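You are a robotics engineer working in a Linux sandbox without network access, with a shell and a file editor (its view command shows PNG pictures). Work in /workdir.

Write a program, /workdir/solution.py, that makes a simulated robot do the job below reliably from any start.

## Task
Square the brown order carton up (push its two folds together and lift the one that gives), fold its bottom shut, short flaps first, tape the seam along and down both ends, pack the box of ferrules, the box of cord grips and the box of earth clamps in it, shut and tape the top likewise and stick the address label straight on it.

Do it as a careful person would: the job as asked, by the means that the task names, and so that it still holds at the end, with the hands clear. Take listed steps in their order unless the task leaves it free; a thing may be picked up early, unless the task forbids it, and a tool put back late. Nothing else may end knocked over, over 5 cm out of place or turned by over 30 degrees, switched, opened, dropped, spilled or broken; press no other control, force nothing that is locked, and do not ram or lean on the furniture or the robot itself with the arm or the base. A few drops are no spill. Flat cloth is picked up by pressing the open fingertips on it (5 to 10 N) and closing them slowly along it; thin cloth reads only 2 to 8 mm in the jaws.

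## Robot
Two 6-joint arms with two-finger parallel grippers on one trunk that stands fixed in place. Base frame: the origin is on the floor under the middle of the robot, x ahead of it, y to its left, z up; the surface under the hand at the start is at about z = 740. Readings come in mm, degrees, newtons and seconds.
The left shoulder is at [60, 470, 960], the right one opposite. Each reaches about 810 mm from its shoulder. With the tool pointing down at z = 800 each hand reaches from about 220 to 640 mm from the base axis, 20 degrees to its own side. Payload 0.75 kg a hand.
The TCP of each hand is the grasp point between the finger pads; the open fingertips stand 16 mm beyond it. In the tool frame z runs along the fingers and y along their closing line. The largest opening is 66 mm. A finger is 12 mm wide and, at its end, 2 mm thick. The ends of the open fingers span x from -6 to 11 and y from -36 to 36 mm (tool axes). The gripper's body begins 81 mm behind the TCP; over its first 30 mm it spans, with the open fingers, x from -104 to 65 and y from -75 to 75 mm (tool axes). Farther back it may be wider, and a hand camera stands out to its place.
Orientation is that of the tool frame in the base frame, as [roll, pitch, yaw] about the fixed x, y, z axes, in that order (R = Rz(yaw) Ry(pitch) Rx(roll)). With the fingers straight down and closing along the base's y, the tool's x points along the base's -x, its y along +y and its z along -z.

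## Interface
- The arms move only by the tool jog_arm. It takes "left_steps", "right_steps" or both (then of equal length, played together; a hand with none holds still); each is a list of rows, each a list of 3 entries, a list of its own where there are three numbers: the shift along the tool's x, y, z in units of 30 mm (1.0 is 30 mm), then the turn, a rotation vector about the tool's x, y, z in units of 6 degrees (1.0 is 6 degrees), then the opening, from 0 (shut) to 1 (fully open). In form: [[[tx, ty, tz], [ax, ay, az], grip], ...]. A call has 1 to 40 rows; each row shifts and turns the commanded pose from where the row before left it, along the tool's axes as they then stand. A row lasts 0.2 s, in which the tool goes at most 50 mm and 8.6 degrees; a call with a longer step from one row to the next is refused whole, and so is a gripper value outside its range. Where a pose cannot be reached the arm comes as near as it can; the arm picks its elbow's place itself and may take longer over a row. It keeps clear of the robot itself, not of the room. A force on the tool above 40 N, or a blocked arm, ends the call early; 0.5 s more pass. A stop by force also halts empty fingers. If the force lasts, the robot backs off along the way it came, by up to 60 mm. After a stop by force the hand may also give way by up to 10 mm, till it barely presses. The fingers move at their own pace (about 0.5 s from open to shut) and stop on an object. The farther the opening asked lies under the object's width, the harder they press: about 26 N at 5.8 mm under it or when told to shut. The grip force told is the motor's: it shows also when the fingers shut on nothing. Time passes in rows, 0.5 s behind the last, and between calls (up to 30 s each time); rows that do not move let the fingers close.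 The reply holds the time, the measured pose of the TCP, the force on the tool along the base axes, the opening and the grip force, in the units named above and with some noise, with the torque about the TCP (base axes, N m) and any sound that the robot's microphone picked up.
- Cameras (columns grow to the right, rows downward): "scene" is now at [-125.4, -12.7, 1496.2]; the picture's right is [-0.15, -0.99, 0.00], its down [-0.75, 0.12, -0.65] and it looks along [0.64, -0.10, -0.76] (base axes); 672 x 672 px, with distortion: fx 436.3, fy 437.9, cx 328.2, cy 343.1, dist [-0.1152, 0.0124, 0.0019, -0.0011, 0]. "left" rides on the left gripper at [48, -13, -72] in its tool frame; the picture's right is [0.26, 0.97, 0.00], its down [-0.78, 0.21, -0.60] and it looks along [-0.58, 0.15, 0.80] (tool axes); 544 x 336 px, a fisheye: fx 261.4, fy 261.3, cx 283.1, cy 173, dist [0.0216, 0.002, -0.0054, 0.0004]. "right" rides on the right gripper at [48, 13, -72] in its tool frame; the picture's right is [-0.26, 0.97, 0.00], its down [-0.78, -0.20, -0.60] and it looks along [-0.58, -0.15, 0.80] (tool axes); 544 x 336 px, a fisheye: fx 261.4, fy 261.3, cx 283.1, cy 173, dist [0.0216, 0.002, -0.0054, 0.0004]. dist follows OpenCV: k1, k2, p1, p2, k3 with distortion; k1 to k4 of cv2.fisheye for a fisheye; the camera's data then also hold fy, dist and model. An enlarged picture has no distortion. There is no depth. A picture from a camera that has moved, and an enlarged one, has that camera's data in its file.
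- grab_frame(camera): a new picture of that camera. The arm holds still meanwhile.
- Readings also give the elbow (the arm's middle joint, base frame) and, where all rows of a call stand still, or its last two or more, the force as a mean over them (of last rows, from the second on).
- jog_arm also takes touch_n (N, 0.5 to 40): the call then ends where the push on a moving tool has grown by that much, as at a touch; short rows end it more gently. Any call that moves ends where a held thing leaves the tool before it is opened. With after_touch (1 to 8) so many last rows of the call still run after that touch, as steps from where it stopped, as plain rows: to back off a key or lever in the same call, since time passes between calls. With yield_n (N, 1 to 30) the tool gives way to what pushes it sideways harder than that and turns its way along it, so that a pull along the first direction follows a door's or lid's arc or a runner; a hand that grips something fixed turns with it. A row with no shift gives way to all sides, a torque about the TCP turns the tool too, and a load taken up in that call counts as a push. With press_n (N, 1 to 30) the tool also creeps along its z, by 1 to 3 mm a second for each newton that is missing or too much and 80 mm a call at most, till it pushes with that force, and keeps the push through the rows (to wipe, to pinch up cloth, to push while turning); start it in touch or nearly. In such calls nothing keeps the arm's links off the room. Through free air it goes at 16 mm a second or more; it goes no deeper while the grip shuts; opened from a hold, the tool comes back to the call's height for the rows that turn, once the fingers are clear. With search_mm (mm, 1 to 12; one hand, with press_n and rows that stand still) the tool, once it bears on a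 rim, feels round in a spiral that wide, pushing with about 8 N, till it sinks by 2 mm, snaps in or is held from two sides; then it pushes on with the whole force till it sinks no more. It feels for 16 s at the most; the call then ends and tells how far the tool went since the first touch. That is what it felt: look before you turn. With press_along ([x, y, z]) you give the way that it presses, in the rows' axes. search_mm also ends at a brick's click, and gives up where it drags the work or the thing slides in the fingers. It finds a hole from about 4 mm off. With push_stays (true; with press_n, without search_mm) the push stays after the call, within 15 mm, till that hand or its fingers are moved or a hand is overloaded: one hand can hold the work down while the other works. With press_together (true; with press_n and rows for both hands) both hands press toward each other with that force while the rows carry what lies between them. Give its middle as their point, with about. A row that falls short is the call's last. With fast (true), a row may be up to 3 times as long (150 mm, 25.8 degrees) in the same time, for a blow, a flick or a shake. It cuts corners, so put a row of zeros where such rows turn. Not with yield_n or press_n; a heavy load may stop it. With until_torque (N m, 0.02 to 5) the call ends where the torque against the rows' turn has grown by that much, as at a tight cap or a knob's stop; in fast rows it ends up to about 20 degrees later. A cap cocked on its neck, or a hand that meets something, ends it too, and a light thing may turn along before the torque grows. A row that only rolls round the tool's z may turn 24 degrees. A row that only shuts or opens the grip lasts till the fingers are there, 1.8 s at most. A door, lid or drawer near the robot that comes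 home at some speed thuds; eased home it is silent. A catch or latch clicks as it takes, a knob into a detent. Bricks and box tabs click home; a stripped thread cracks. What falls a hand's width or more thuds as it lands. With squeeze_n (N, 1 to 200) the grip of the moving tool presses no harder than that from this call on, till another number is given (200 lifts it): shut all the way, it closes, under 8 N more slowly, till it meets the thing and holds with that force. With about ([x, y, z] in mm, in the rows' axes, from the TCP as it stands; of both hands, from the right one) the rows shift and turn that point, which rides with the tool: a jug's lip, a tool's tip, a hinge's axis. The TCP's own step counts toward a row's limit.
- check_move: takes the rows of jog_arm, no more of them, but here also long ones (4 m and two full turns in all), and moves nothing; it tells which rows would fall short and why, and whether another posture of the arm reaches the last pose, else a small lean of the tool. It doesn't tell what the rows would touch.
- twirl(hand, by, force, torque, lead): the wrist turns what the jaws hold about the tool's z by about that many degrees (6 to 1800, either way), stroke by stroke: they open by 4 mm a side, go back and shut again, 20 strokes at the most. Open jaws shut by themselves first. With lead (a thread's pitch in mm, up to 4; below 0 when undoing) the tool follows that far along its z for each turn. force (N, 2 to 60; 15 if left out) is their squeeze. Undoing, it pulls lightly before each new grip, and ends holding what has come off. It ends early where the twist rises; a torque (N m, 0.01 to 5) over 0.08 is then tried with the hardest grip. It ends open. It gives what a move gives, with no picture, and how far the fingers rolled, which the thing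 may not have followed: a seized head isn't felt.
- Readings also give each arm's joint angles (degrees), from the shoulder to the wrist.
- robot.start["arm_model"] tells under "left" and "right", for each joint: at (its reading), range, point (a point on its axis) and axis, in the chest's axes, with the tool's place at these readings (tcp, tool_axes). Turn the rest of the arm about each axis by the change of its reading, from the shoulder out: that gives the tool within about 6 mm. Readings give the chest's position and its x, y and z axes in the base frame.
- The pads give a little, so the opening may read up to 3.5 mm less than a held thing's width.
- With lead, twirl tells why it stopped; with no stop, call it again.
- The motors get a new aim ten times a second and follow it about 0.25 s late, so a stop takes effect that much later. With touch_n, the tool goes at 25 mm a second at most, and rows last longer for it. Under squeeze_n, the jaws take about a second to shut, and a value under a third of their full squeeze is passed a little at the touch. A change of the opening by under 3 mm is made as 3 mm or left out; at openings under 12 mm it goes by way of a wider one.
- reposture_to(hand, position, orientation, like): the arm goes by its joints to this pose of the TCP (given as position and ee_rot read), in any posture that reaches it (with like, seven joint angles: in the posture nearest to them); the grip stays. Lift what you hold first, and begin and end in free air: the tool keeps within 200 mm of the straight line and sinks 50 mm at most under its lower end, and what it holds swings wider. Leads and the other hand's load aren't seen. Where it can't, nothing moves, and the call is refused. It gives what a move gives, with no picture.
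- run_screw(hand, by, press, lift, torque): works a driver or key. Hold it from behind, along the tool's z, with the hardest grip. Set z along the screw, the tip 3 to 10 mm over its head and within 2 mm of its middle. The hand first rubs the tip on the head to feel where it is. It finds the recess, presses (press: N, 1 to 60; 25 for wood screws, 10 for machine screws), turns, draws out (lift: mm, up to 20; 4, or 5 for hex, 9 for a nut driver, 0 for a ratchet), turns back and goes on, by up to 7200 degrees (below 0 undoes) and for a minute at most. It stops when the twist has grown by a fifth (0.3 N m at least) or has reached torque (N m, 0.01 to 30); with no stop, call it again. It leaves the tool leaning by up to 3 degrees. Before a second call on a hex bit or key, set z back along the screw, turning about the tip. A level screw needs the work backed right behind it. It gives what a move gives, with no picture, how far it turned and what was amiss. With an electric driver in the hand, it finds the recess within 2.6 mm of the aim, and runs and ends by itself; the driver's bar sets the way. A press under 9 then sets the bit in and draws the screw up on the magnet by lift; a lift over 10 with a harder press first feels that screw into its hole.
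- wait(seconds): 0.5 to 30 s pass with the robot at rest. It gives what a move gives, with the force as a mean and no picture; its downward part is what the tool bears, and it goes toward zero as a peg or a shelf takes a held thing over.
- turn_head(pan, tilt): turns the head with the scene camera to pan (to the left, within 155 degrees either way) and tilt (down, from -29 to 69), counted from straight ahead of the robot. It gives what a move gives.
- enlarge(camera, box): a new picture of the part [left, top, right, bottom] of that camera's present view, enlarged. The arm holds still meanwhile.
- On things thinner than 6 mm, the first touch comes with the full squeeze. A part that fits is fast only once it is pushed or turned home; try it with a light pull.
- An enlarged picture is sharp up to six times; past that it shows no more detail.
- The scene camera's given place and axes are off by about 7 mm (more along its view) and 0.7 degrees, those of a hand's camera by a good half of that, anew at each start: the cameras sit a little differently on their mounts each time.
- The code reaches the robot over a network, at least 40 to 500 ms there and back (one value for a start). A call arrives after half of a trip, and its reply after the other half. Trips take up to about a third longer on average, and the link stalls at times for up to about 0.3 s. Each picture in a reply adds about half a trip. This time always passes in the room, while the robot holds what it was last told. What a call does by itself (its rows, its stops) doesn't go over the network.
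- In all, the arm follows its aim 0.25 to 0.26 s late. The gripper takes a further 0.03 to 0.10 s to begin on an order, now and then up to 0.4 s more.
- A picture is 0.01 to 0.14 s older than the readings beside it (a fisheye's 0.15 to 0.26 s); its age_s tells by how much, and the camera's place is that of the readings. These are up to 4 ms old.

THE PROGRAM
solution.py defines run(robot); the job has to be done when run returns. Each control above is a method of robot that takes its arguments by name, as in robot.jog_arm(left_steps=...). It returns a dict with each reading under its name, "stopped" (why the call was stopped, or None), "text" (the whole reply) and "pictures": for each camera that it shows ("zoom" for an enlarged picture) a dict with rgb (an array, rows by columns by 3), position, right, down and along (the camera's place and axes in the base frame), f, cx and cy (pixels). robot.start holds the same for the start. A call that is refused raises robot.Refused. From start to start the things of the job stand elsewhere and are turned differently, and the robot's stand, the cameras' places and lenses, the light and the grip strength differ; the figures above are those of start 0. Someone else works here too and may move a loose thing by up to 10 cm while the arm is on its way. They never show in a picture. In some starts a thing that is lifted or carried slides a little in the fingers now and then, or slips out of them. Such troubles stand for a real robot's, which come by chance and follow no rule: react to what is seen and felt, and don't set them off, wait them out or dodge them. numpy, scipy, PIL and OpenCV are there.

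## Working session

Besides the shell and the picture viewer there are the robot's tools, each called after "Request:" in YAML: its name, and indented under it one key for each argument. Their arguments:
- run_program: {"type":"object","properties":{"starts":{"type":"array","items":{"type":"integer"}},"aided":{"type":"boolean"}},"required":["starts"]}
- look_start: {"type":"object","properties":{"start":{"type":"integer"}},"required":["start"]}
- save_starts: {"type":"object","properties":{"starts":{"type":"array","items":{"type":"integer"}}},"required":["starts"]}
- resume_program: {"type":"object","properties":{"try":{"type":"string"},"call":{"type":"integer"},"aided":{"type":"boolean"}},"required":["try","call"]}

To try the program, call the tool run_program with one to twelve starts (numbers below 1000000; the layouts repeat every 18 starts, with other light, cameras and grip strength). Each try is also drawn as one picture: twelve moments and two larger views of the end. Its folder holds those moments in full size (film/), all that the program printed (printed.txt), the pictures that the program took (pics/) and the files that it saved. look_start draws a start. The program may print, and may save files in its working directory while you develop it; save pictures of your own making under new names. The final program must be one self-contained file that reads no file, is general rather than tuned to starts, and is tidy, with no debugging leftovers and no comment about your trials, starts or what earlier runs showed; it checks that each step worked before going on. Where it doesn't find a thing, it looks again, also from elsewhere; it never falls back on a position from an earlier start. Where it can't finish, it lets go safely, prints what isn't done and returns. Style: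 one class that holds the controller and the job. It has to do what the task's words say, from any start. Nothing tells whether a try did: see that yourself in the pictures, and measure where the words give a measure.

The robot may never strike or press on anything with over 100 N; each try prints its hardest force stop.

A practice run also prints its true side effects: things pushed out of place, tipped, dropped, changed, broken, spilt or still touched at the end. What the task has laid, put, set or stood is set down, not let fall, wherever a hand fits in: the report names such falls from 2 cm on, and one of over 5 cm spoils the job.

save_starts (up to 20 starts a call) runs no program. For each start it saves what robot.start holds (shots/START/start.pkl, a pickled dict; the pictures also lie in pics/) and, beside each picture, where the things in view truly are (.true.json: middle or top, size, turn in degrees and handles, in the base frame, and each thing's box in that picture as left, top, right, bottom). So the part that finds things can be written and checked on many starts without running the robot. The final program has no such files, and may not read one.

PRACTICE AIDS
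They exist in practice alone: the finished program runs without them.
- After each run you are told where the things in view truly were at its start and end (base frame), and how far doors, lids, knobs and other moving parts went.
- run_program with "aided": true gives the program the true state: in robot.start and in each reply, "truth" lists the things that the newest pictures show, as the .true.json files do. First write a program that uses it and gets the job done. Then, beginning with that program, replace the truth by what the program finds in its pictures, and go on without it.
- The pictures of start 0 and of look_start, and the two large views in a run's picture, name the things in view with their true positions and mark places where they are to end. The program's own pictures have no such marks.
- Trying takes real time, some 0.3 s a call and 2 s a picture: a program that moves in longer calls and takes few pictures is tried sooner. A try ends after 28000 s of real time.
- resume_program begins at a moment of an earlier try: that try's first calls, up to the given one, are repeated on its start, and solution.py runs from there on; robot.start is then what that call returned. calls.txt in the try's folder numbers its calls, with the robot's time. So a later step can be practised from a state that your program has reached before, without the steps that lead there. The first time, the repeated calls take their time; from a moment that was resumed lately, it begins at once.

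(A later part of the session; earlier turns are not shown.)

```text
truly, parts that move: brown order carton left wall turns from 90 (shut) to 0 (open) degrees: 2 at the start, 2 to 135 on the way, 90 at the end; brown order carton left bottom flap turns from 90 (shut) to 0 (open) degrees: 0 at the start, 0 to 152.2 on the way, 87 at the end; brown order carton front bottom flap turns from 90 (shut) to 0 (open) degrees: 0 at the start, 0 to 92 on the way, 54.1 at the end; brown order carton left top flap turns from 90 (shut) to 0 (open) degrees: 0 at the start, -1.1 to 1.7 on the way, 1 at the end; brown order carton back bottom flap turns from 90 (shut) to 0 (open) degrees: 0 at the start, -11 to 8 on the way, -0.9 at the end; brown order carton front top flap turns from 90 (shut) to 0 (open) degrees: 0 at the start, 0 to 8.9 on the way, 8.4 at the end; brown order carton back wall turns from 90 (shut) to 0 (open) degrees: 178 at the start, 45 to 178 on the way, 89.9 at the end; brown order carton back top flap turns from 90 (shut) to 0 (open) degrees: 0 at the start, -1.4 to 3.7 on the way, -0.6 at the end
stage 4 real 994
FAILED #153 a short flap stands too high [('fold_flaps', 1128)]
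FAILED #226 the left hand cannot reach [ 441. -110.  875.] [('shift', 1333), ('carry', 1315), ('approach', 511
FAILED #227 the left hand cannot reach [ 443. -111.  875.] [('shift', 1333), ('carry', 1315), ('approach', 511

start 16: the program ran to its end; ended at 277 s after 116 calls; force stops 0; side effects: none; picture: runs/092_start16/film.png
truly, at the start (base frame, mm): brown order carton middle [395.0, -191.0, 742.0], turned -98.0 degrees; box of ferrules middle [299.0, 15.0, 765.0], turned -87.0 degrees; brown order carton inside top [345.0, -185.0, 813.0], turned -98.0 degrees; box of cord grips middle [391.0, 15.0, 766.0], turned -94.0 degrees; box of earth clamps middle [483.0, 15.0, 764.0], turned -88.0 degrees; address label middle [464.0, 170.0, 815.0], turned -75.0 degrees; brown order carton back wall middle [375.0, -330.0, 751.0], turned to 178.0 degrees (shut 90.0, open 0.0); brown order carton back bottom flap middle [285.0, -317.0, 751.0], turned to 0.0 degrees (shut 90.0, open 0.0); brown order carton front bottom flap middle [304.0, -179.0, 742.0], turned to 0.0 degrees (shut 90.0, open 0.0); brown order carton back top flap middle [466.0, -342.0, 751.0], turned to 0.0 degrees (shut 90.0, open 0.0); brown order carton left wall middle [399.0, -162.0, 748.0], turned to 2.0 degrees (shut 90.0, open 0.0); brown order carton left bottom flap middle [312.0, -150.0, 748.0], turned to 0.0 degrees (shut 90.0, open 0.0); order tray middle [391.0, 15.0, 745.0], turned -90.0 degrees; brown order carton front top flap middle [485.0, -204.0, 742.0], turned to 0.0 degrees (shut 90.0, open 0.0); brown order carton left top flap middle [485.0, -174.0, 748.0], turned to 0.0 degrees (shut 90.0, open 0.0); green tape gun middle [421.0, -510.0, 769.0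], turned 11.0 degrees
truly, at the end (base frame, mm): brown order carton middle [380.0, -100.0, 906.0], turned 164.0 degrees; box of ferrules middle [299.0, 15.0, 765.0], turned -87.0 degrees; brown order carton inside top [357.0, -181.0, 930.0], turned 164.0 degrees; box of cord grips middle [391.0, 15.0, 766.0], turned -94.0 degrees; box of earth clamps middle [483.0, 15.0, 764.0], turned -88.0 degrees; address label middle [464.0, 170.0, 815.0], turned -75.0 degrees; brown order carton back bottom flap middle [323.0, -255.0, 947.0], turned to 0.5 degrees (shut 90.0, open 0.0); brown order carton left bottom flap middle [446.0, -219.0, 966.0], turned to 0.0 degrees (shut 90.0, open 0.0); brown order carton back wall middle [331.0, -227.0, 860.0], turned to 95.0 degrees (shut 90.0, open 0.0); green tape gun middle [421.0, -514.0, 769.0], turned 11.0 degrees; brown order carton right bottom flap middle [250.0, -162.0, 966.0], turned to -0.0 degrees (shut 90.0, open 0.0); brown order carton front bottom flap middle [372.0, -128.0, 993.0], turned to 0.1 degrees (shut 90.0, open 0.0); brown order carton left wall middle [454.0, -192.0, 883.0], turned to 85.0 degrees (shut 90.0, open 0.0); brown order carton right wall middle [258.0, -135.0, 883.0], turned to 85.0 degrees (shut 90.0, open 0.0); brown order carton back top flap middle [339.0, -199.0, 774.0], turned to 0.1 degrees (shut 90.0, open 0.0); orange work t-shirt middle [573.0, 419.0, 780.0], its own corners (two of the hem, then the upper outer ends) [[451.0, 422.0, 742.0], [582.0, 431.0, 742.0], [475.0, 306.0, 749.0], [487.0, 483.0, 741.0]], the middle of its top edge [688.0, 393.0, 745.0], 14% lying open
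truly, parts that move: brown order carton back wall turns from 90 (shut) to 0 (open) degrees: 178 at the start, 45 to 178 on the way, 95 at the end; brown order carton back bottom flap turns from 90 (shut) to 0 (open) degrees: 0 at the start, -10.2 to 13 on the way, 0.5 at the end; brown order carton front bottom flap turns from 90 (shut) to 0 (open) degrees: 0 at the start, 0 to 0.1 on the way, 0.1 at the end; brown order carton back top flap turns from 90 (shut) to 0 (open) degrees: 0 at the start, 0 to 0.1 on the way, 0.1 at the end; brown order carton left wall turns from 90 (shut) to 0 (open) degrees: 2 at the start, 2 to 135.1 on the way, 85 at the end; brown order carton left bottom flap turns from 90 (shut) to 0 (open) degrees: 0 at the start, 0 to 0 on the way, 0 at the end; brown order carton front top flap turns from 90 (shut) to 0 (open) degrees: 0 at the start, 0 to 1.2 on the way, 1.2 at the end; brown order carton left top flap turns from 90 (shut) to 0 (open) degrees: 0 at the start, 0 to 0 on the way, 0 at the end
stage 2 real 520
FAILED #114 the carton is not to be seen as expected [('stand', 1057), ('locate', 896)]
FAILED #116 the carton is not to be seen as expected [('stand', 1041), ('approach', 508), ('locate', 896)]
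```

```bash
cd /workdir; ls; wc -l src/*.py
```

```text
__pycache__
build.sh
ck
dev.py
harness.py
job.py
mont.py
pics
runs
shots
solution.py
src
start0
states
t1.py
tapelib.py
v
  271 src/a_head.py
  265 src/b_motion.py
  145 src/c_calib.py
  101 src/d_vision.py
  154 src/e_survey.py
  123 src/f_square.py
   75 src/g_flaps.py
  165 src/h_tape.py
   84 src/i_turn.py
  127 src/j_pack.py
   63 src/k_label.py
   60 src/z_run.py
 1633 total
```

```bash
cd /workdir; cat src/a_head.py src/b_motion.py
```

```text
"""Squares up, tapes, packs, shuts and labels an order carton with two soft arms.

Lengths are in mm, angles in degrees, forces in N, all in the base frame.  A hand's pose is the
place of its fingertips and the axes of its tool.
"""
import functools
import itertools
import re

import cv2
import numpy as np
from scipy.optimize import least_squares
from scipy.spatial.distance import cdist
from scipy.spatial.transform import Rotation

X, Y, Z = np.eye(3)
SIDE = {'left': 1, 'right': -1}
TABLE = 740.0
TAPING_YAW = -10
TIP = np.array([2.0, 0.0, 16.0])
LIMITS = np.array([[-172, 172], [-100, 68], [6, 174], [-172, 172], [-102, 122], [-172, 172]], float)
STIFFNESS = np.array([75, 270, 110, 58, 70, 8.0])
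SAG = np.array([0, -0.32, 0.36, 0, 0, 0])
FRICTION = np.array([0.08, 0.09, 0.37, 0.14, 0.18, 0.11])
DRAG = np.array([0, 0.58, 0, 0, 0, 0])
JOINT_STEP = np.array([4.5, 4.5, 5.5, 7, 7, 7])
PARK = np.array([0, -22, 110, 0, 92, 0.0])
SURVEY_POSTURES = ((67, 23, 100, -68, 33, -59), (75, 27, 91, -59, 78, -117), (52, 48, 54, -46, 109, -114),
                   (69, 53, 48, -53, 106, -76), (40, 36, 60, 10, 95, 103), (43, 45, 60, 60, 75, 27),
                   (10, 12, 114, 65, 57, 88), (-5, 20, 102, 58, 85, 70))
WOOD = np.array([205, 165, 105.0])
ROLLER = np.array([141.5, -50.5, 0])
BOXES = {'ferrules': (100, 50, 42), 'cord grips': (85, 55, 45), 'earth clamps': (110, 48, 40)}


def vec(*parts):
    return np.array(parts, float)


def norm(v):
    return float(np.linalg.norm(v))


def unit(v):
    return v / norm(v)


def sind(angle):
    return np.sin(np.radians(angle))


def cosd(angle):
    return np.cos(np.radians(angle))


def heading(angle):
    return vec(cosd(angle), sind(angle), 0)


def bearing(v):
    return float(np.degrees(np.arctan2(v[1], v[0])))


def wrap(angle, period=360):
    return (angle + period / 2) % period - period / 2


def level(point, z):
    return vec(point[0], point[1], z)


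def spin(vector):
    """The rotation matrix of a rotation vector."""
    return cv2.Rodrigues(np.radians(np.asarray(vector, float)))[0]


def turn_of(matrix):
    return np.degrees(Rotation.from_matrix(matrix).as_rotvec())


def frame(z, x):
    """Tool axes with the fingers along z and the hand camera on the side of x."""
    z = unit(z)
    x = unit(x - z * (x @ z))
    return np.column_stack([x, np.cross(z, x), z])


def lattice(*axes):
    return np.stack(np.meshgrid(*axes, indexing='ij'), -1).reshape(-1, len(axes)).astype(float)


GUN_PARTS = (np.array([vec(35, 7.5, z) + 55 * heading(angle) for angle in range(0, 360, 15) for z in (-24, 24)]),
             lattice((-153, -93, -33), (-29, -3), (-20, 16)),
             np.array([middle + 15 * heading(angle) + z * Z for middle in (vec(32, -35, 0), ROLLER)
                       for angle in range(0, 360, 30) for z in (-24, 24)]))


def arm_chain(hand, q):
    """Fingertips, tool axes, and a point and the direction of each joint's axis."""
    sign = -SIDE[hand]
    shoulder = vec(60, 470 * SIDE[hand], 960)
    waist = spin(Z * sign * q[0])
    elbow = shoulder + waist @ spin(Y * q[1]) @ vec(60, 0, 300)
    forearm = waist @ spin(Y * (q[1] + q[2] - 90))
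    wrist = elbow + 300 * forearm[:, 0]
    bent = forearm @ spin(X * sign * q[3]) @ spin(Y * q[4])
    axes = bent @ spin(X * sign * q[5]) @ np.column_stack([-Z, Y, X])
    points = np.array([shoulder, shoulder, elbow, wrist, wrist, wrist])
    directions = np.array([sign * Z, waist[:, 1], waist[:, 1], sign * forearm[:, 0], bent[:, 1], sign * bent[:, 0]])
    return wrist + axes @ (TIP + 199.7 * Z), axes, points, directions


def forward(hand, q):
    return arm_chain(hand, q)[:2]


def inverse(hand, tip, axes, flipped=None):
    """Joint angles for a pose, or None where it is out of reach.  The wrist is flipped if that turns it less."""
    sign = -SIDE[hand]
    wrist = tip - axes @ (TIP + 199.7 * Z) - vec(60, 470 * SIDE[hand], 960)
    span, upper = norm(wrist), np.hypot(60, 300)
    if not 40 < span < upper + 298:
        return None
    rise = np.degrees(np.arcsin(wrist[2] / span) + np.arccos((upper ** 2 + span ** 2 - 300 ** 2) / (2 * upper * span)))
    pitch = 180 - rise - np.degrees(np.arccos((upper ** 2 + 300 ** 2 - span ** 2) / (600 * upper)))
    shoulder = 90 - rise - np.degrees(np.arctan2(60, 300))
    rest = (spin(Z * bearing(wrist)) @ spin(Y * pitch)).T @ axes @ np.column_stack([-Z, Y, X]).T
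    roll, twist = np.degrees(np.arctan2([rest[1, 0], rest[0, 1]], [-rest[2, 0], rest[0, 2]]))
    bend = np.degrees(np.arccos(np.clip(rest[0, 0], -1, 1)))
    if abs(roll) > 115 if flipped is None else flipped:
        roll, bend, twist = wrap(roll + 180), -bend, wrap(twist + 180)
    q = vec(sign * bearing(wrist), shoulder, pitch - shoulder + 90, sign * roll, bend, sign * twist)
    return q if np.all((q > LIMITS[:, 0]) & (q < LIMITS[:, 1])) else None


def nearest(hand, tip, axes, near):
    """The joint angles for a pose that the arm gets to from near without swinging its wrist round, or None."""
    found = [q for q in (inverse(hand, tip, axes, flipped) for flipped in (False, True))
             if q is not None and abs(q - near)[[3, 5]].max() < 100]
    return min(found, key=lambda q: norm(q - near), default=None)


def joint_line(start, end, pace=1.0):
    count = int(np.max(abs(end - start) / JOINT_STEP) / pace) + 1
    return list(np.linspace(start, end, count + 1)[1:])


@functools.lru_cache(None)
def hand_hull(hand, opening):
    """Points on the outside of a hand, from its fingertips in the tool's axes."""
    parts = [lattice((-18, 22), np.linspace(-75, 75, 7), (-72, -98)), lattice((-40, 12), (-28, 28), (-110, -130)),
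             lattice((43, 59), -13 * SIDE[hand] + vec(-9, 9), (-72, -90))]
    parts += [lattice((x,), (-22, 0, 22), (z,)) for x, z in ((-102, -93), (-113, -116), (-72, -136), (-62, -113))]
    parts += [np.array([33 * heading(a) + z * Z for a in range(0, 360, 45)]) for z in (-140, -175, -215)]
    for back, side in itertools.product((0, 15, 33, 50, 66), (-1, 1)):
        across = side * (opening / 2 + vec(0.09 * back, 2 + 0.38 * back))
        parts.append(lattice((-3.5 - 0.28 * back, 7.5 + 0.34 * back), across, (16 - back,)))
    return np.vstack(parts) - TIP


def project(camera, points):
    local = (points - camera['position']) @ camera['axes']
    x, y = local[..., 0] / local[..., 2], local[..., 1] / local[..., 2]
    if camera.get('model') == 'fisheye':
        angle = np.arctan2(np.hypot(local[..., 0], local[..., 1]), local[..., 2])
        gain = angle * np.polyval([*camera['dist'][::-1], 1], angle ** 2) / (np.hypot(x, y) + 1e-12)
        x, y = x * gain, y * gain
    elif camera.get('model') == 'radial':
        k1, k2, p1, p2, k3 = camera['dist']
        r2 = x * x + y * y
        gain = np.polyval([k3, k2, k1, 1], r2)
        x, y = x * gain + 2 * p1 * x * y + p2 * (r2 + 2 * x * x), y * gain + p1 * (r2 + 2 * y * y) + 2 * p2 * x * y
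    return np.stack([camera['f'] * x + camera['cx'], camera.get('fy', camera['f']) * y + camera['cy']], -1)


def fisheye_rays(camera, pixels):
    """Directions through pixels of a hand camera, in that camera's axes."""
    lens = np.array([[camera['f'], 0, camera['cx']], [0, camera['fy'], camera['cy']], [0, 0, 1]])
    flat = cv2.fisheye.undistortPoints(pixels.reshape(-1, 1, 2).astype(float), lens, np.array(camera['dist'], float))
    return np.c_[flat.reshape(-1, 2), np.ones(len(pixels))]


def on_height(origin, rays, z):
    return origin + rays * ((z - origin[2]) / rays[:, 2])[:, None]


def sample(image, pixels):
    """Interpolated values of an image at pixels; zero outside it."""
    flat = pixels.reshape(-1, 2).astype(np.float32)
    padded = np.vstack([flat, np.zeros((-len(flat) % 256, 2), np.float32)]).reshape(-1, 256, 2)
    values = cv2.remap(image, padded, None, cv2.INTER_LINEAR)
    return values.reshape(-1, *image.shape[2:])[:len(flat)].reshape(*pixels.shape[:-1], *image.shape[2:])


def climb(score, start, steps, rounds=3):
    """A local maximum of score, by steps along each parameter that are halved round by round."""
    best = np.array(start, float)
    top = score(best)
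    for size in 0.5 ** np.arange(rounds):
        for _ in range(12):
            before = top
            for i, sign in itertools.product(np.flatnonzero(steps), (1, -1)):
                trial = best.copy()
                trial[i] += sign * size * steps[i]
                value = score(trial)
                if value > top:
                    best, top = trial, value
            if top == before:
                break
    return best, top


def carton_axes(carton):
    """Columns: along the long walls, across them, and toward the end whose flaps are worked on."""
    ahead = heading(carton['yaw'])
    left = np.cross(Z, ahead)
    if carton['lie'] == 'side':
        return np.column_stack([Z, left, -ahead]) @ spin((90 - carton['angle']) * Z)
    return np.column_stack((-left, Z, -ahead) if carton['lie'] == 'tube' else (ahead, left, Z))


def carton_faces(carton):
    """The walls and flaps as (corner, side, side).  Flaps are counted near, left, far, right."""
    slant = 70 * heading(carton['angle'])
    corners = [-100 * X - slant, -100 * X + slant, 100 * X + slant, 100 * X - slant]
    other = 90 if carton['lie'] in ('side', 'upright') else 0
    faces = []
    for i, corner in enumerate(corners):
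        side = corners[(i + 1) % 4] - corner
        out, hinge = unit(np.cross(Z, side)), 55 if i % 2 else 51.2
        faces.append((corner + 3.5 * out - hinge * Z, side, 2 * hinge * Z))
        for end, fold in ((Z, carton['flaps'][i]), (-Z, other)):
            face = cosd(fold) * out + sind(fold) * end
            faces.append((corner + hinge * end + 3.5 * face + 2 * unit(side), side - 4 * unit(side),
                          70.5 * (cosd(fold) * end - sind(fold) * out)))
    height = {'tube': 3.5 + slant[1], 'legs': 126, 'side': 103.5, 'upright': 57.5}[carton['lie']]
    faces = np.array(faces) @ carton_axes(carton).T
    faces[:, 0] += level(carton['centre'], TABLE + height)
    return faces


def block_faces(top, yaw, size):
    length, width, height = (spin(Z * yaw) * size).T
    corner = top - (length + width) / 2
    return np.array([(corner, length, width), (corner, length, -height), (corner, width, -height),
                     (corner + width, length, -height), (corner + length, width, -height)])


def spots_on(faces):
    return (faces[:, :1] + lattice((0.15, 0.5, 0.85), (0.2, 0.8)) @ faces[:, 1:]).reshape(-1, 3)


def outline(faces, eye, spacing=9):
    """Points and directions on those edges of the faces that can be seen from eye."""
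    corner, first, second = faces[:, 0], faces[:, 1], faces[:, 2]
    starts = np.vstack([corner, corner, corner + first, corner + second])
    spans = np.vstack([first, second, second, first])
    lengths = np.linalg.norm(spans, axis=1)
    counts = np.round(lengths / spacing + 0.013).astype(int)
    edge = np.repeat(np.arange(len(counts)), counts)
    part = (np.arange(len(edge)) - np.repeat(np.cumsum(counts) - counts, counts) + 0.5) / counts[edge]
    points = starts[edge] + part[:, None] * spans[edge]
    dual = np.linalg.inv(np.stack([first, second, np.cross(first, second)], -1))
    origin = np.einsum('fij,fj->fi', dual, eye - corner)[:, None]
    rays = (points - eye) @ dual.transpose(0, 2, 1)
    depth = -origin[..., 2] / (rays[..., 2] + 1e-15)
    hits = origin[..., :2] + depth[..., None] * rays[..., :2]
    seen = ~((abs(hits - 0.5) < 0.515).all(-1) & (depth > 0) & (depth < 0.995)).any(0)
    return points[seen], (spans / np.maximum(lengths, 1e-9)[:, None])[edge][seen]


class Packer:
    """The controller of both arms, what it sees, and the job.  A step that fails raises RuntimeError."""

    def __init__(self, robot):
        self.robot = robot
        self.now = robot.start
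        self.offset = {hand: np.zeros(6) for hand in SIDE}
        self.trim = {hand: np.zeros(6) for hand in SIDE}
        self.slack = {hand: np.zeros(6) for hand in SIDE}
        self.aim = {hand: self.joints(hand) for hand in SIDE}
        self.goal = {hand: (self.joints(hand), 66.0, np.zeros(3)) for hand in SIDE}
        self.adrift = set(SIDE)
        self.carried = {hand: np.zeros((0, 3)) for hand in SIDE}
        self.lever = {hand: np.zeros(3) for hand in SIDE}
        self.load = {hand: (np.zeros(3), 0) for hand in SIDE}
        self.holding = dict.fromkeys(SIDE)
        self.boxes, self.packed = {}, []
        self.gun_home = None
        self.heard = ''
        self.scene_error = np.zeros(6)
        self.tint = np.ones(3)
        self.card_hue = 33.2
        self.obstacles = {'platform': (vec(-325, 0, 833), 0, 500, 900), 'unknown': (vec(600, 0, 862), 0, 400, 900)}

    # ------------------------------------------------------------------ moving the arms

    def joints(self, hand):
        return np.delete(self.now[hand + '_joint angles'], 2) + self.offset[hand]

    def pose(self, hand):
        return forward(hand, self.joints(hand))

    def target(self, hand):
        return forward(hand, self.goal[hand][0])

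    def width(self, hand):
        return self.now[hand + '_grip_width']

    def deflection(self, hand, q, force):
        """How far the soft joints give under the arm's weight, its load and a push at the end of its lever."""
        tip, axes, points, directions = arm_chain(hand, q)
        middle, weight = self.load[hand]
        torques = sum(np.cross(directions, tip + axes @ place - points) @ push
                      for place, push in ((self.lever[hand], force), (middle, weight * Z), (-130 * Z, 4.7 * Z)))
        torques[1] += np.cross(directions[1], points[2] - points[1]) @ Z * 9.5
        return SAG + np.degrees(torques / 1000 / STIFFNESS)

    def miss(self, hand):
        """How far the end of the hand's lever is from where it should be."""
        (tip, axes), (to, onto) = self.pose(hand), self.target(hand)
        return tip - to + (axes - onto) @ self.lever[hand]

    def plan_rows(self, hand, path):
        """Rows along a path of (joints, opening, force), whether each is too long, and the state after it."""
        aim, slack = self.aim[hand], self.slack[hand]
        q, _, force = self.goal[hand]
        last = q + self.deflection(hand, q, force)
        rows = []
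        for step in path:
            give = self.deflection(hand, step[0], step[2])
            loaded = step[0] + give
            slack = np.clip(slack + (loaded - last) / 0.08, -1, 1)
            before, (tip, axes) = aim, forward(hand, aim)
            aim, last = loaded - self.offset[hand] + self.trim[hand] + (FRICTION + DRAG * abs(give)) * slack, loaded
            aim[4] = np.copysign(max(abs(aim[4]), 2), aim[4])
            to, onto = forward(hand, aim)
            shift, turn = axes.T @ (to - onto @ TIP - tip) + TIP, turn_of(axes.T @ onto)
            most = 2 if aim[4] * before[4] < 0 else 12
            long = norm(shift) > 49 or norm(turn) > 8.5 or np.delete(abs(aim - before), 4).max() > most
            rows.append(([(shift / 30).tolist(), (turn / 6).tolist(), float(np.clip(step[1] / 66, 0, 1))], long, step, aim, slack))
        return rows

    def play(self, paths):
        """Runs joint paths together.  False where a force or a limit ended them early."""
        count = max(map(len, paths.values()))
        paths = {hand: path + path[-1:] * (count - len(path)) for hand, path in paths.items()}
        while count:
            rows = {hand: self.plan_rows(hand, path[:40]) for hand, path in paths.items()}
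            steps = {hand + '_steps': [row[0] for row in planned] for hand, planned in rows.items()}
            long = [i for planned in rows.values() for i, row in enumerate(planned) if row[1]]
            if long:
                self.split_row(paths, min(long))
                count += 1
                if count > 600:
                    raise RuntimeError('a move could not be cut into rows')
                continue
            self.now = self.robot.jog_arm(**steps)
            text = self.now['text']
            self.heard += ' '.join(re.findall(r'heard.*', text))
            stopped = bool(self.now['stopped']) or 'out of reach' in text
            done = min(count, 40)
            if stopped:
                row = re.search(r'row (\d+)', text)
                done = int(np.clip(int(row.group(1)), 1, done)) if row else done
            for hand, planned in rows.items():
                self.goal[hand], self.aim[hand], self.slack[hand] = planned[done - 1][2:]
            if stopped:
                self.adrift.update(paths)
                if 'held thing left' not in text:
                    self.aim.update({hand: self.joints(hand) - self.offset[hand] for hand in paths})
                    self.goal.update({hand: (self.joints(hand), self.goal[hand][1], np.zeros(3)) for hand in paths})
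                    return False
            paths = {hand: path[done:] for hand, path in paths.items()}
            count -= done
        return True

    def split_row(self, paths, index):
        for hand, path in paths.items():
            before = path[index - 1] if index else (self.aim[hand] + self.offset[hand] - self.trim[hand],
                                                    self.goal[hand][1], np.zeros(3))
            path.insert(index, tuple((a + b) / 2 for a, b in zip(before, path[index])))

    def move(self, speed=12, turn=5, rest=1, left=None, right=None):
        """Straight moves through waypoints (fingertips, axes[, opening[, force]]); None keeps a part."""
        ways = {hand: way if isinstance(way, list) else [way]
                for hand, way in (('left', left), ('right', right)) if way is not None}
        last = {hand: (*self.target(hand), *self.goal[hand][1:]) for hand in ways}
        paths = {hand: [] for hand in ways}
        for i in range(max(map(len, ways.values()))):
            ends = {}
            for hand, way in ways.items():
                given = (*way[min(i, len(way) - 1)], None, None)
                ends[hand] = [old if new is None else new for old, new in zip(last[hand][:3], given)]
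                ends[hand].append(np.zeros(3) if given[3] is None else given[3])
            count = int(np.ceil(max(max(norm(end[0] - last[hand][0]) / speed, norm(end[3] - last[hand][3]) / 3,
                                        norm(turn_of(end[1] @ last[hand][1].T)) / turn, 1)
                                    for hand, end in ends.items())))
            for (hand, end), part in itertools.product(ends.items(), np.arange(1, count + 1) / count):
                tip, axes, opening, force = last[hand]
                axes = spin(part * turn_of(end[1] @ axes.T)) @ axes
                q = nearest(hand, tip + part * (end[0] - tip), axes, (paths[hand] or [self.goal[hand]])[-1][0])
                if q is None:
                    raise RuntimeError(f'the {hand} hand cannot reach {np.round(end[0])}')
                paths[hand].append((q, opening + part * (end[2] - opening), force + part * (end[3] - force)))
            last = ends
        if not self.play({hand: path + path[-1:] * rest for hand, path in paths.items()}):
            raise RuntimeError('a hand was stopped')

    def feel(self, hand, pose, way):
        """Presses lightly on a face that should be at a pose, and returns how much farther along a way it is."""
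        for depth in (3, 6, 9, 12):
            self.move(3, rest=2, **{hand: (pose[0] + depth * way, pose[1])})
            if self.miss(hand) @ way < -2.2:
                break
        return (self.pose(hand)[0] - pose[0]) @ way

    def grip(self, hand, opening, rows=3):
        q, _, force = self.goal[hand]
        return self.play({hand: [(q, opening, force)] * rows})

    def settle(self, *hands, within=1.8):
        """Makes up for what is left of sag and friction, with the hands in free air."""
        for _ in range(3):
            off = [hand for hand in hands if norm(self.pose(hand)[0] - self.target(hand)[0]) > within]
            if not off:
                break
            for hand in off:
                error = self.goal[hand][0] - self.joints(hand)
                self.trim[hand] += 0.8 * error
                self.slack[hand] = np.where(abs(error) > 0.12, np.sign(error), self.slack[hand])
            self.play({hand: [self.goal[hand]] * 2 for hand in off})

    def anchor(self, hand):
        """Gives the arm an absolute command, so that later rows start from a known one."""
        read = self.joints(hand) - self.offset[hand]
        tip, axes = forward(hand, read)
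        try:
            self.now = self.robot.reposture_to(
                hand=hand, position=(tip - axes @ TIP).tolist(), like=np.insert(read, 2, 0).tolist(),
                orientation=Rotation.from_matrix(axes).as_euler('xyz', degrees=True).tolist())
        except self.robot.Refused:
            return
        self.aim[hand] = read
        self.adrift.discard(hand)

    # ------------------------------------------------------------------ free ways

    def body(self, hand, q, opening):
        """Points on a hand, its load and the underside of its forearm."""
        tip, axes, joints, _ = arm_chain(hand, q)
        points = np.vstack([hand_hull(hand, round(opening)), self.carried[hand]]) @ axes.T + tip
        return np.vstack([points, np.linspace(joints[2], joints[3], 6) - 35 * Z])

    def clearance(self, hand, q, opening, ignore=()):
        """The least distance of an arm from the table, the things and the other arm."""
        points = self.body(hand, q, opening)
        other = 'left' if hand == 'right' else 'right'
        least = min(points[:, 2].min() - TABLE, cdist(points, self.body(other, *self.goal[other][:2])).min() - 20)
        for name, (top, yaw, half_length, half_width) in self.obstacles.items():
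            if name not in ignore:
                local = (points - top) @ spin(Z * yaw)
                gaps = np.c_[abs(local[:, :2]) - (half_length, half_width), local[:, 2]]
                least = min(least, (np.linalg.norm(np.maximum(gaps, 0), axis=1) + np.minimum(gaps.max(1), 0)).min())
        return least

    def route(self, hand, end, opening, pace):
        """The shortest clear way of the joints, straight or by way of raised postures."""
        start = self.goal[hand][0]
        need = min(15, *(self.clearance(hand, q, opening) - 3 for q in (start, end)))

        def raised(q):
            tip, axes = forward(hand, q)
            found = [nearest(hand, tip + lift * Z + aside * SIDE[hand] * Y, axes, q)
                     for lift, aside in ((50, 0), (110, 0), (180, 0), (260, 0), (110, 80), (200, 120))]
            return [[]] + [[q] for q in found if q is not None]

        ways = [[start, *first, *middle, *second, end]
                for first, second, middle in itertools.product(raised(start), raised(end), ([], [PARK]))]
        for way in sorted(ways, key=lambda way: np.max(abs(np.diff(way, axis=0)) / JOINT_STEP, axis=1).sum()):
            path = [q for a, b in zip(way, way[1:]) for q in joint_line(a, b, pace)]
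            if all(self.clearance(hand, q, opening) >= need for q in path):
                return path
        raise RuntimeError(f'no clear way for the {hand} hand')

    def travel(self, pace=1.0, **ends):
        """Takes hands through free air to (fingertips, axes, opening[, flipped wrist]) or (joints, opening)."""
        for _ in range(3):
            paths = {}
            for hand, end in ends.items():
                q, opening = end if len(end) == 2 else (inverse(hand, end[0], end[1], *end[3:]), end[2])
                if q is None:
                    raise RuntimeError(f'the {hand} hand cannot reach {np.round(end[0])}')
                path = self.route(hand, q, max(opening, self.goal[hand][1]), pace)
                if hand in self.adrift or any(step[4] * self.goal[hand][0][4] < 0 for step in path):
                    self.anchor(hand)
                self.trim[hand] = np.zeros(6)
                paths[hand] = [(step, opening, np.zeros(3)) for step in path + path[-1:]]
            if self.play(paths):
                self.adrift.update(hand for hand in ends if norm(self.pose(hand)[0] - self.target(hand)[0]) > 7)
                return
            if 'out of reach' not in self.now['text']:
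                break
        raise RuntimeError('a hand was stopped on its way')

    def approach(self, find, plan, seen=None):
        """Takes hands to the poses planned for a thing, and anew if it has been moved meanwhile."""
        thing = seen or find()
        for _ in range(3):
            ends = plan(thing)
            self.travel(**ends)
            before, thing = thing, find()
            if norm(thing['centre'] - before['centre']) < 10 and abs(wrap(thing['yaw'] - before['yaw'], 180)) < 7:
                self.settle(*ends)
                return thing
        raise RuntimeError('a thing does not stay where it is seen')

    def park(self, *hands):
        away = [hand for hand in hands or SIDE if norm(self.goal[hand][0] - PARK) > 1]
        if away:
            self.travel(**{hand: (PARK, 0 if self.holding[hand] else 66) for hand in away})

    def best_posture(self, hand, choices, ignore=(), margin=8):
        """The first choice whose poses (fingertips, axes, opening) are all in reach and clear, else the clearest."""
        best = None
        for choice, poses in choices:
            joints = [inverse(hand, *pose[:2]) for pose in poses]
            if any(q is None or q[4] * np.sign(joints[0][4]) < 10 or q[2] < 25 for q in joints):
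                continue
            gap = min(self.clearance(hand, q, pose[2], ignore) for q, pose in zip(joints, poses))
            if gap >= margin:
                return choice
            if gap > 0 and (best is None or gap > best[0]):
                best = (gap, choice)
```

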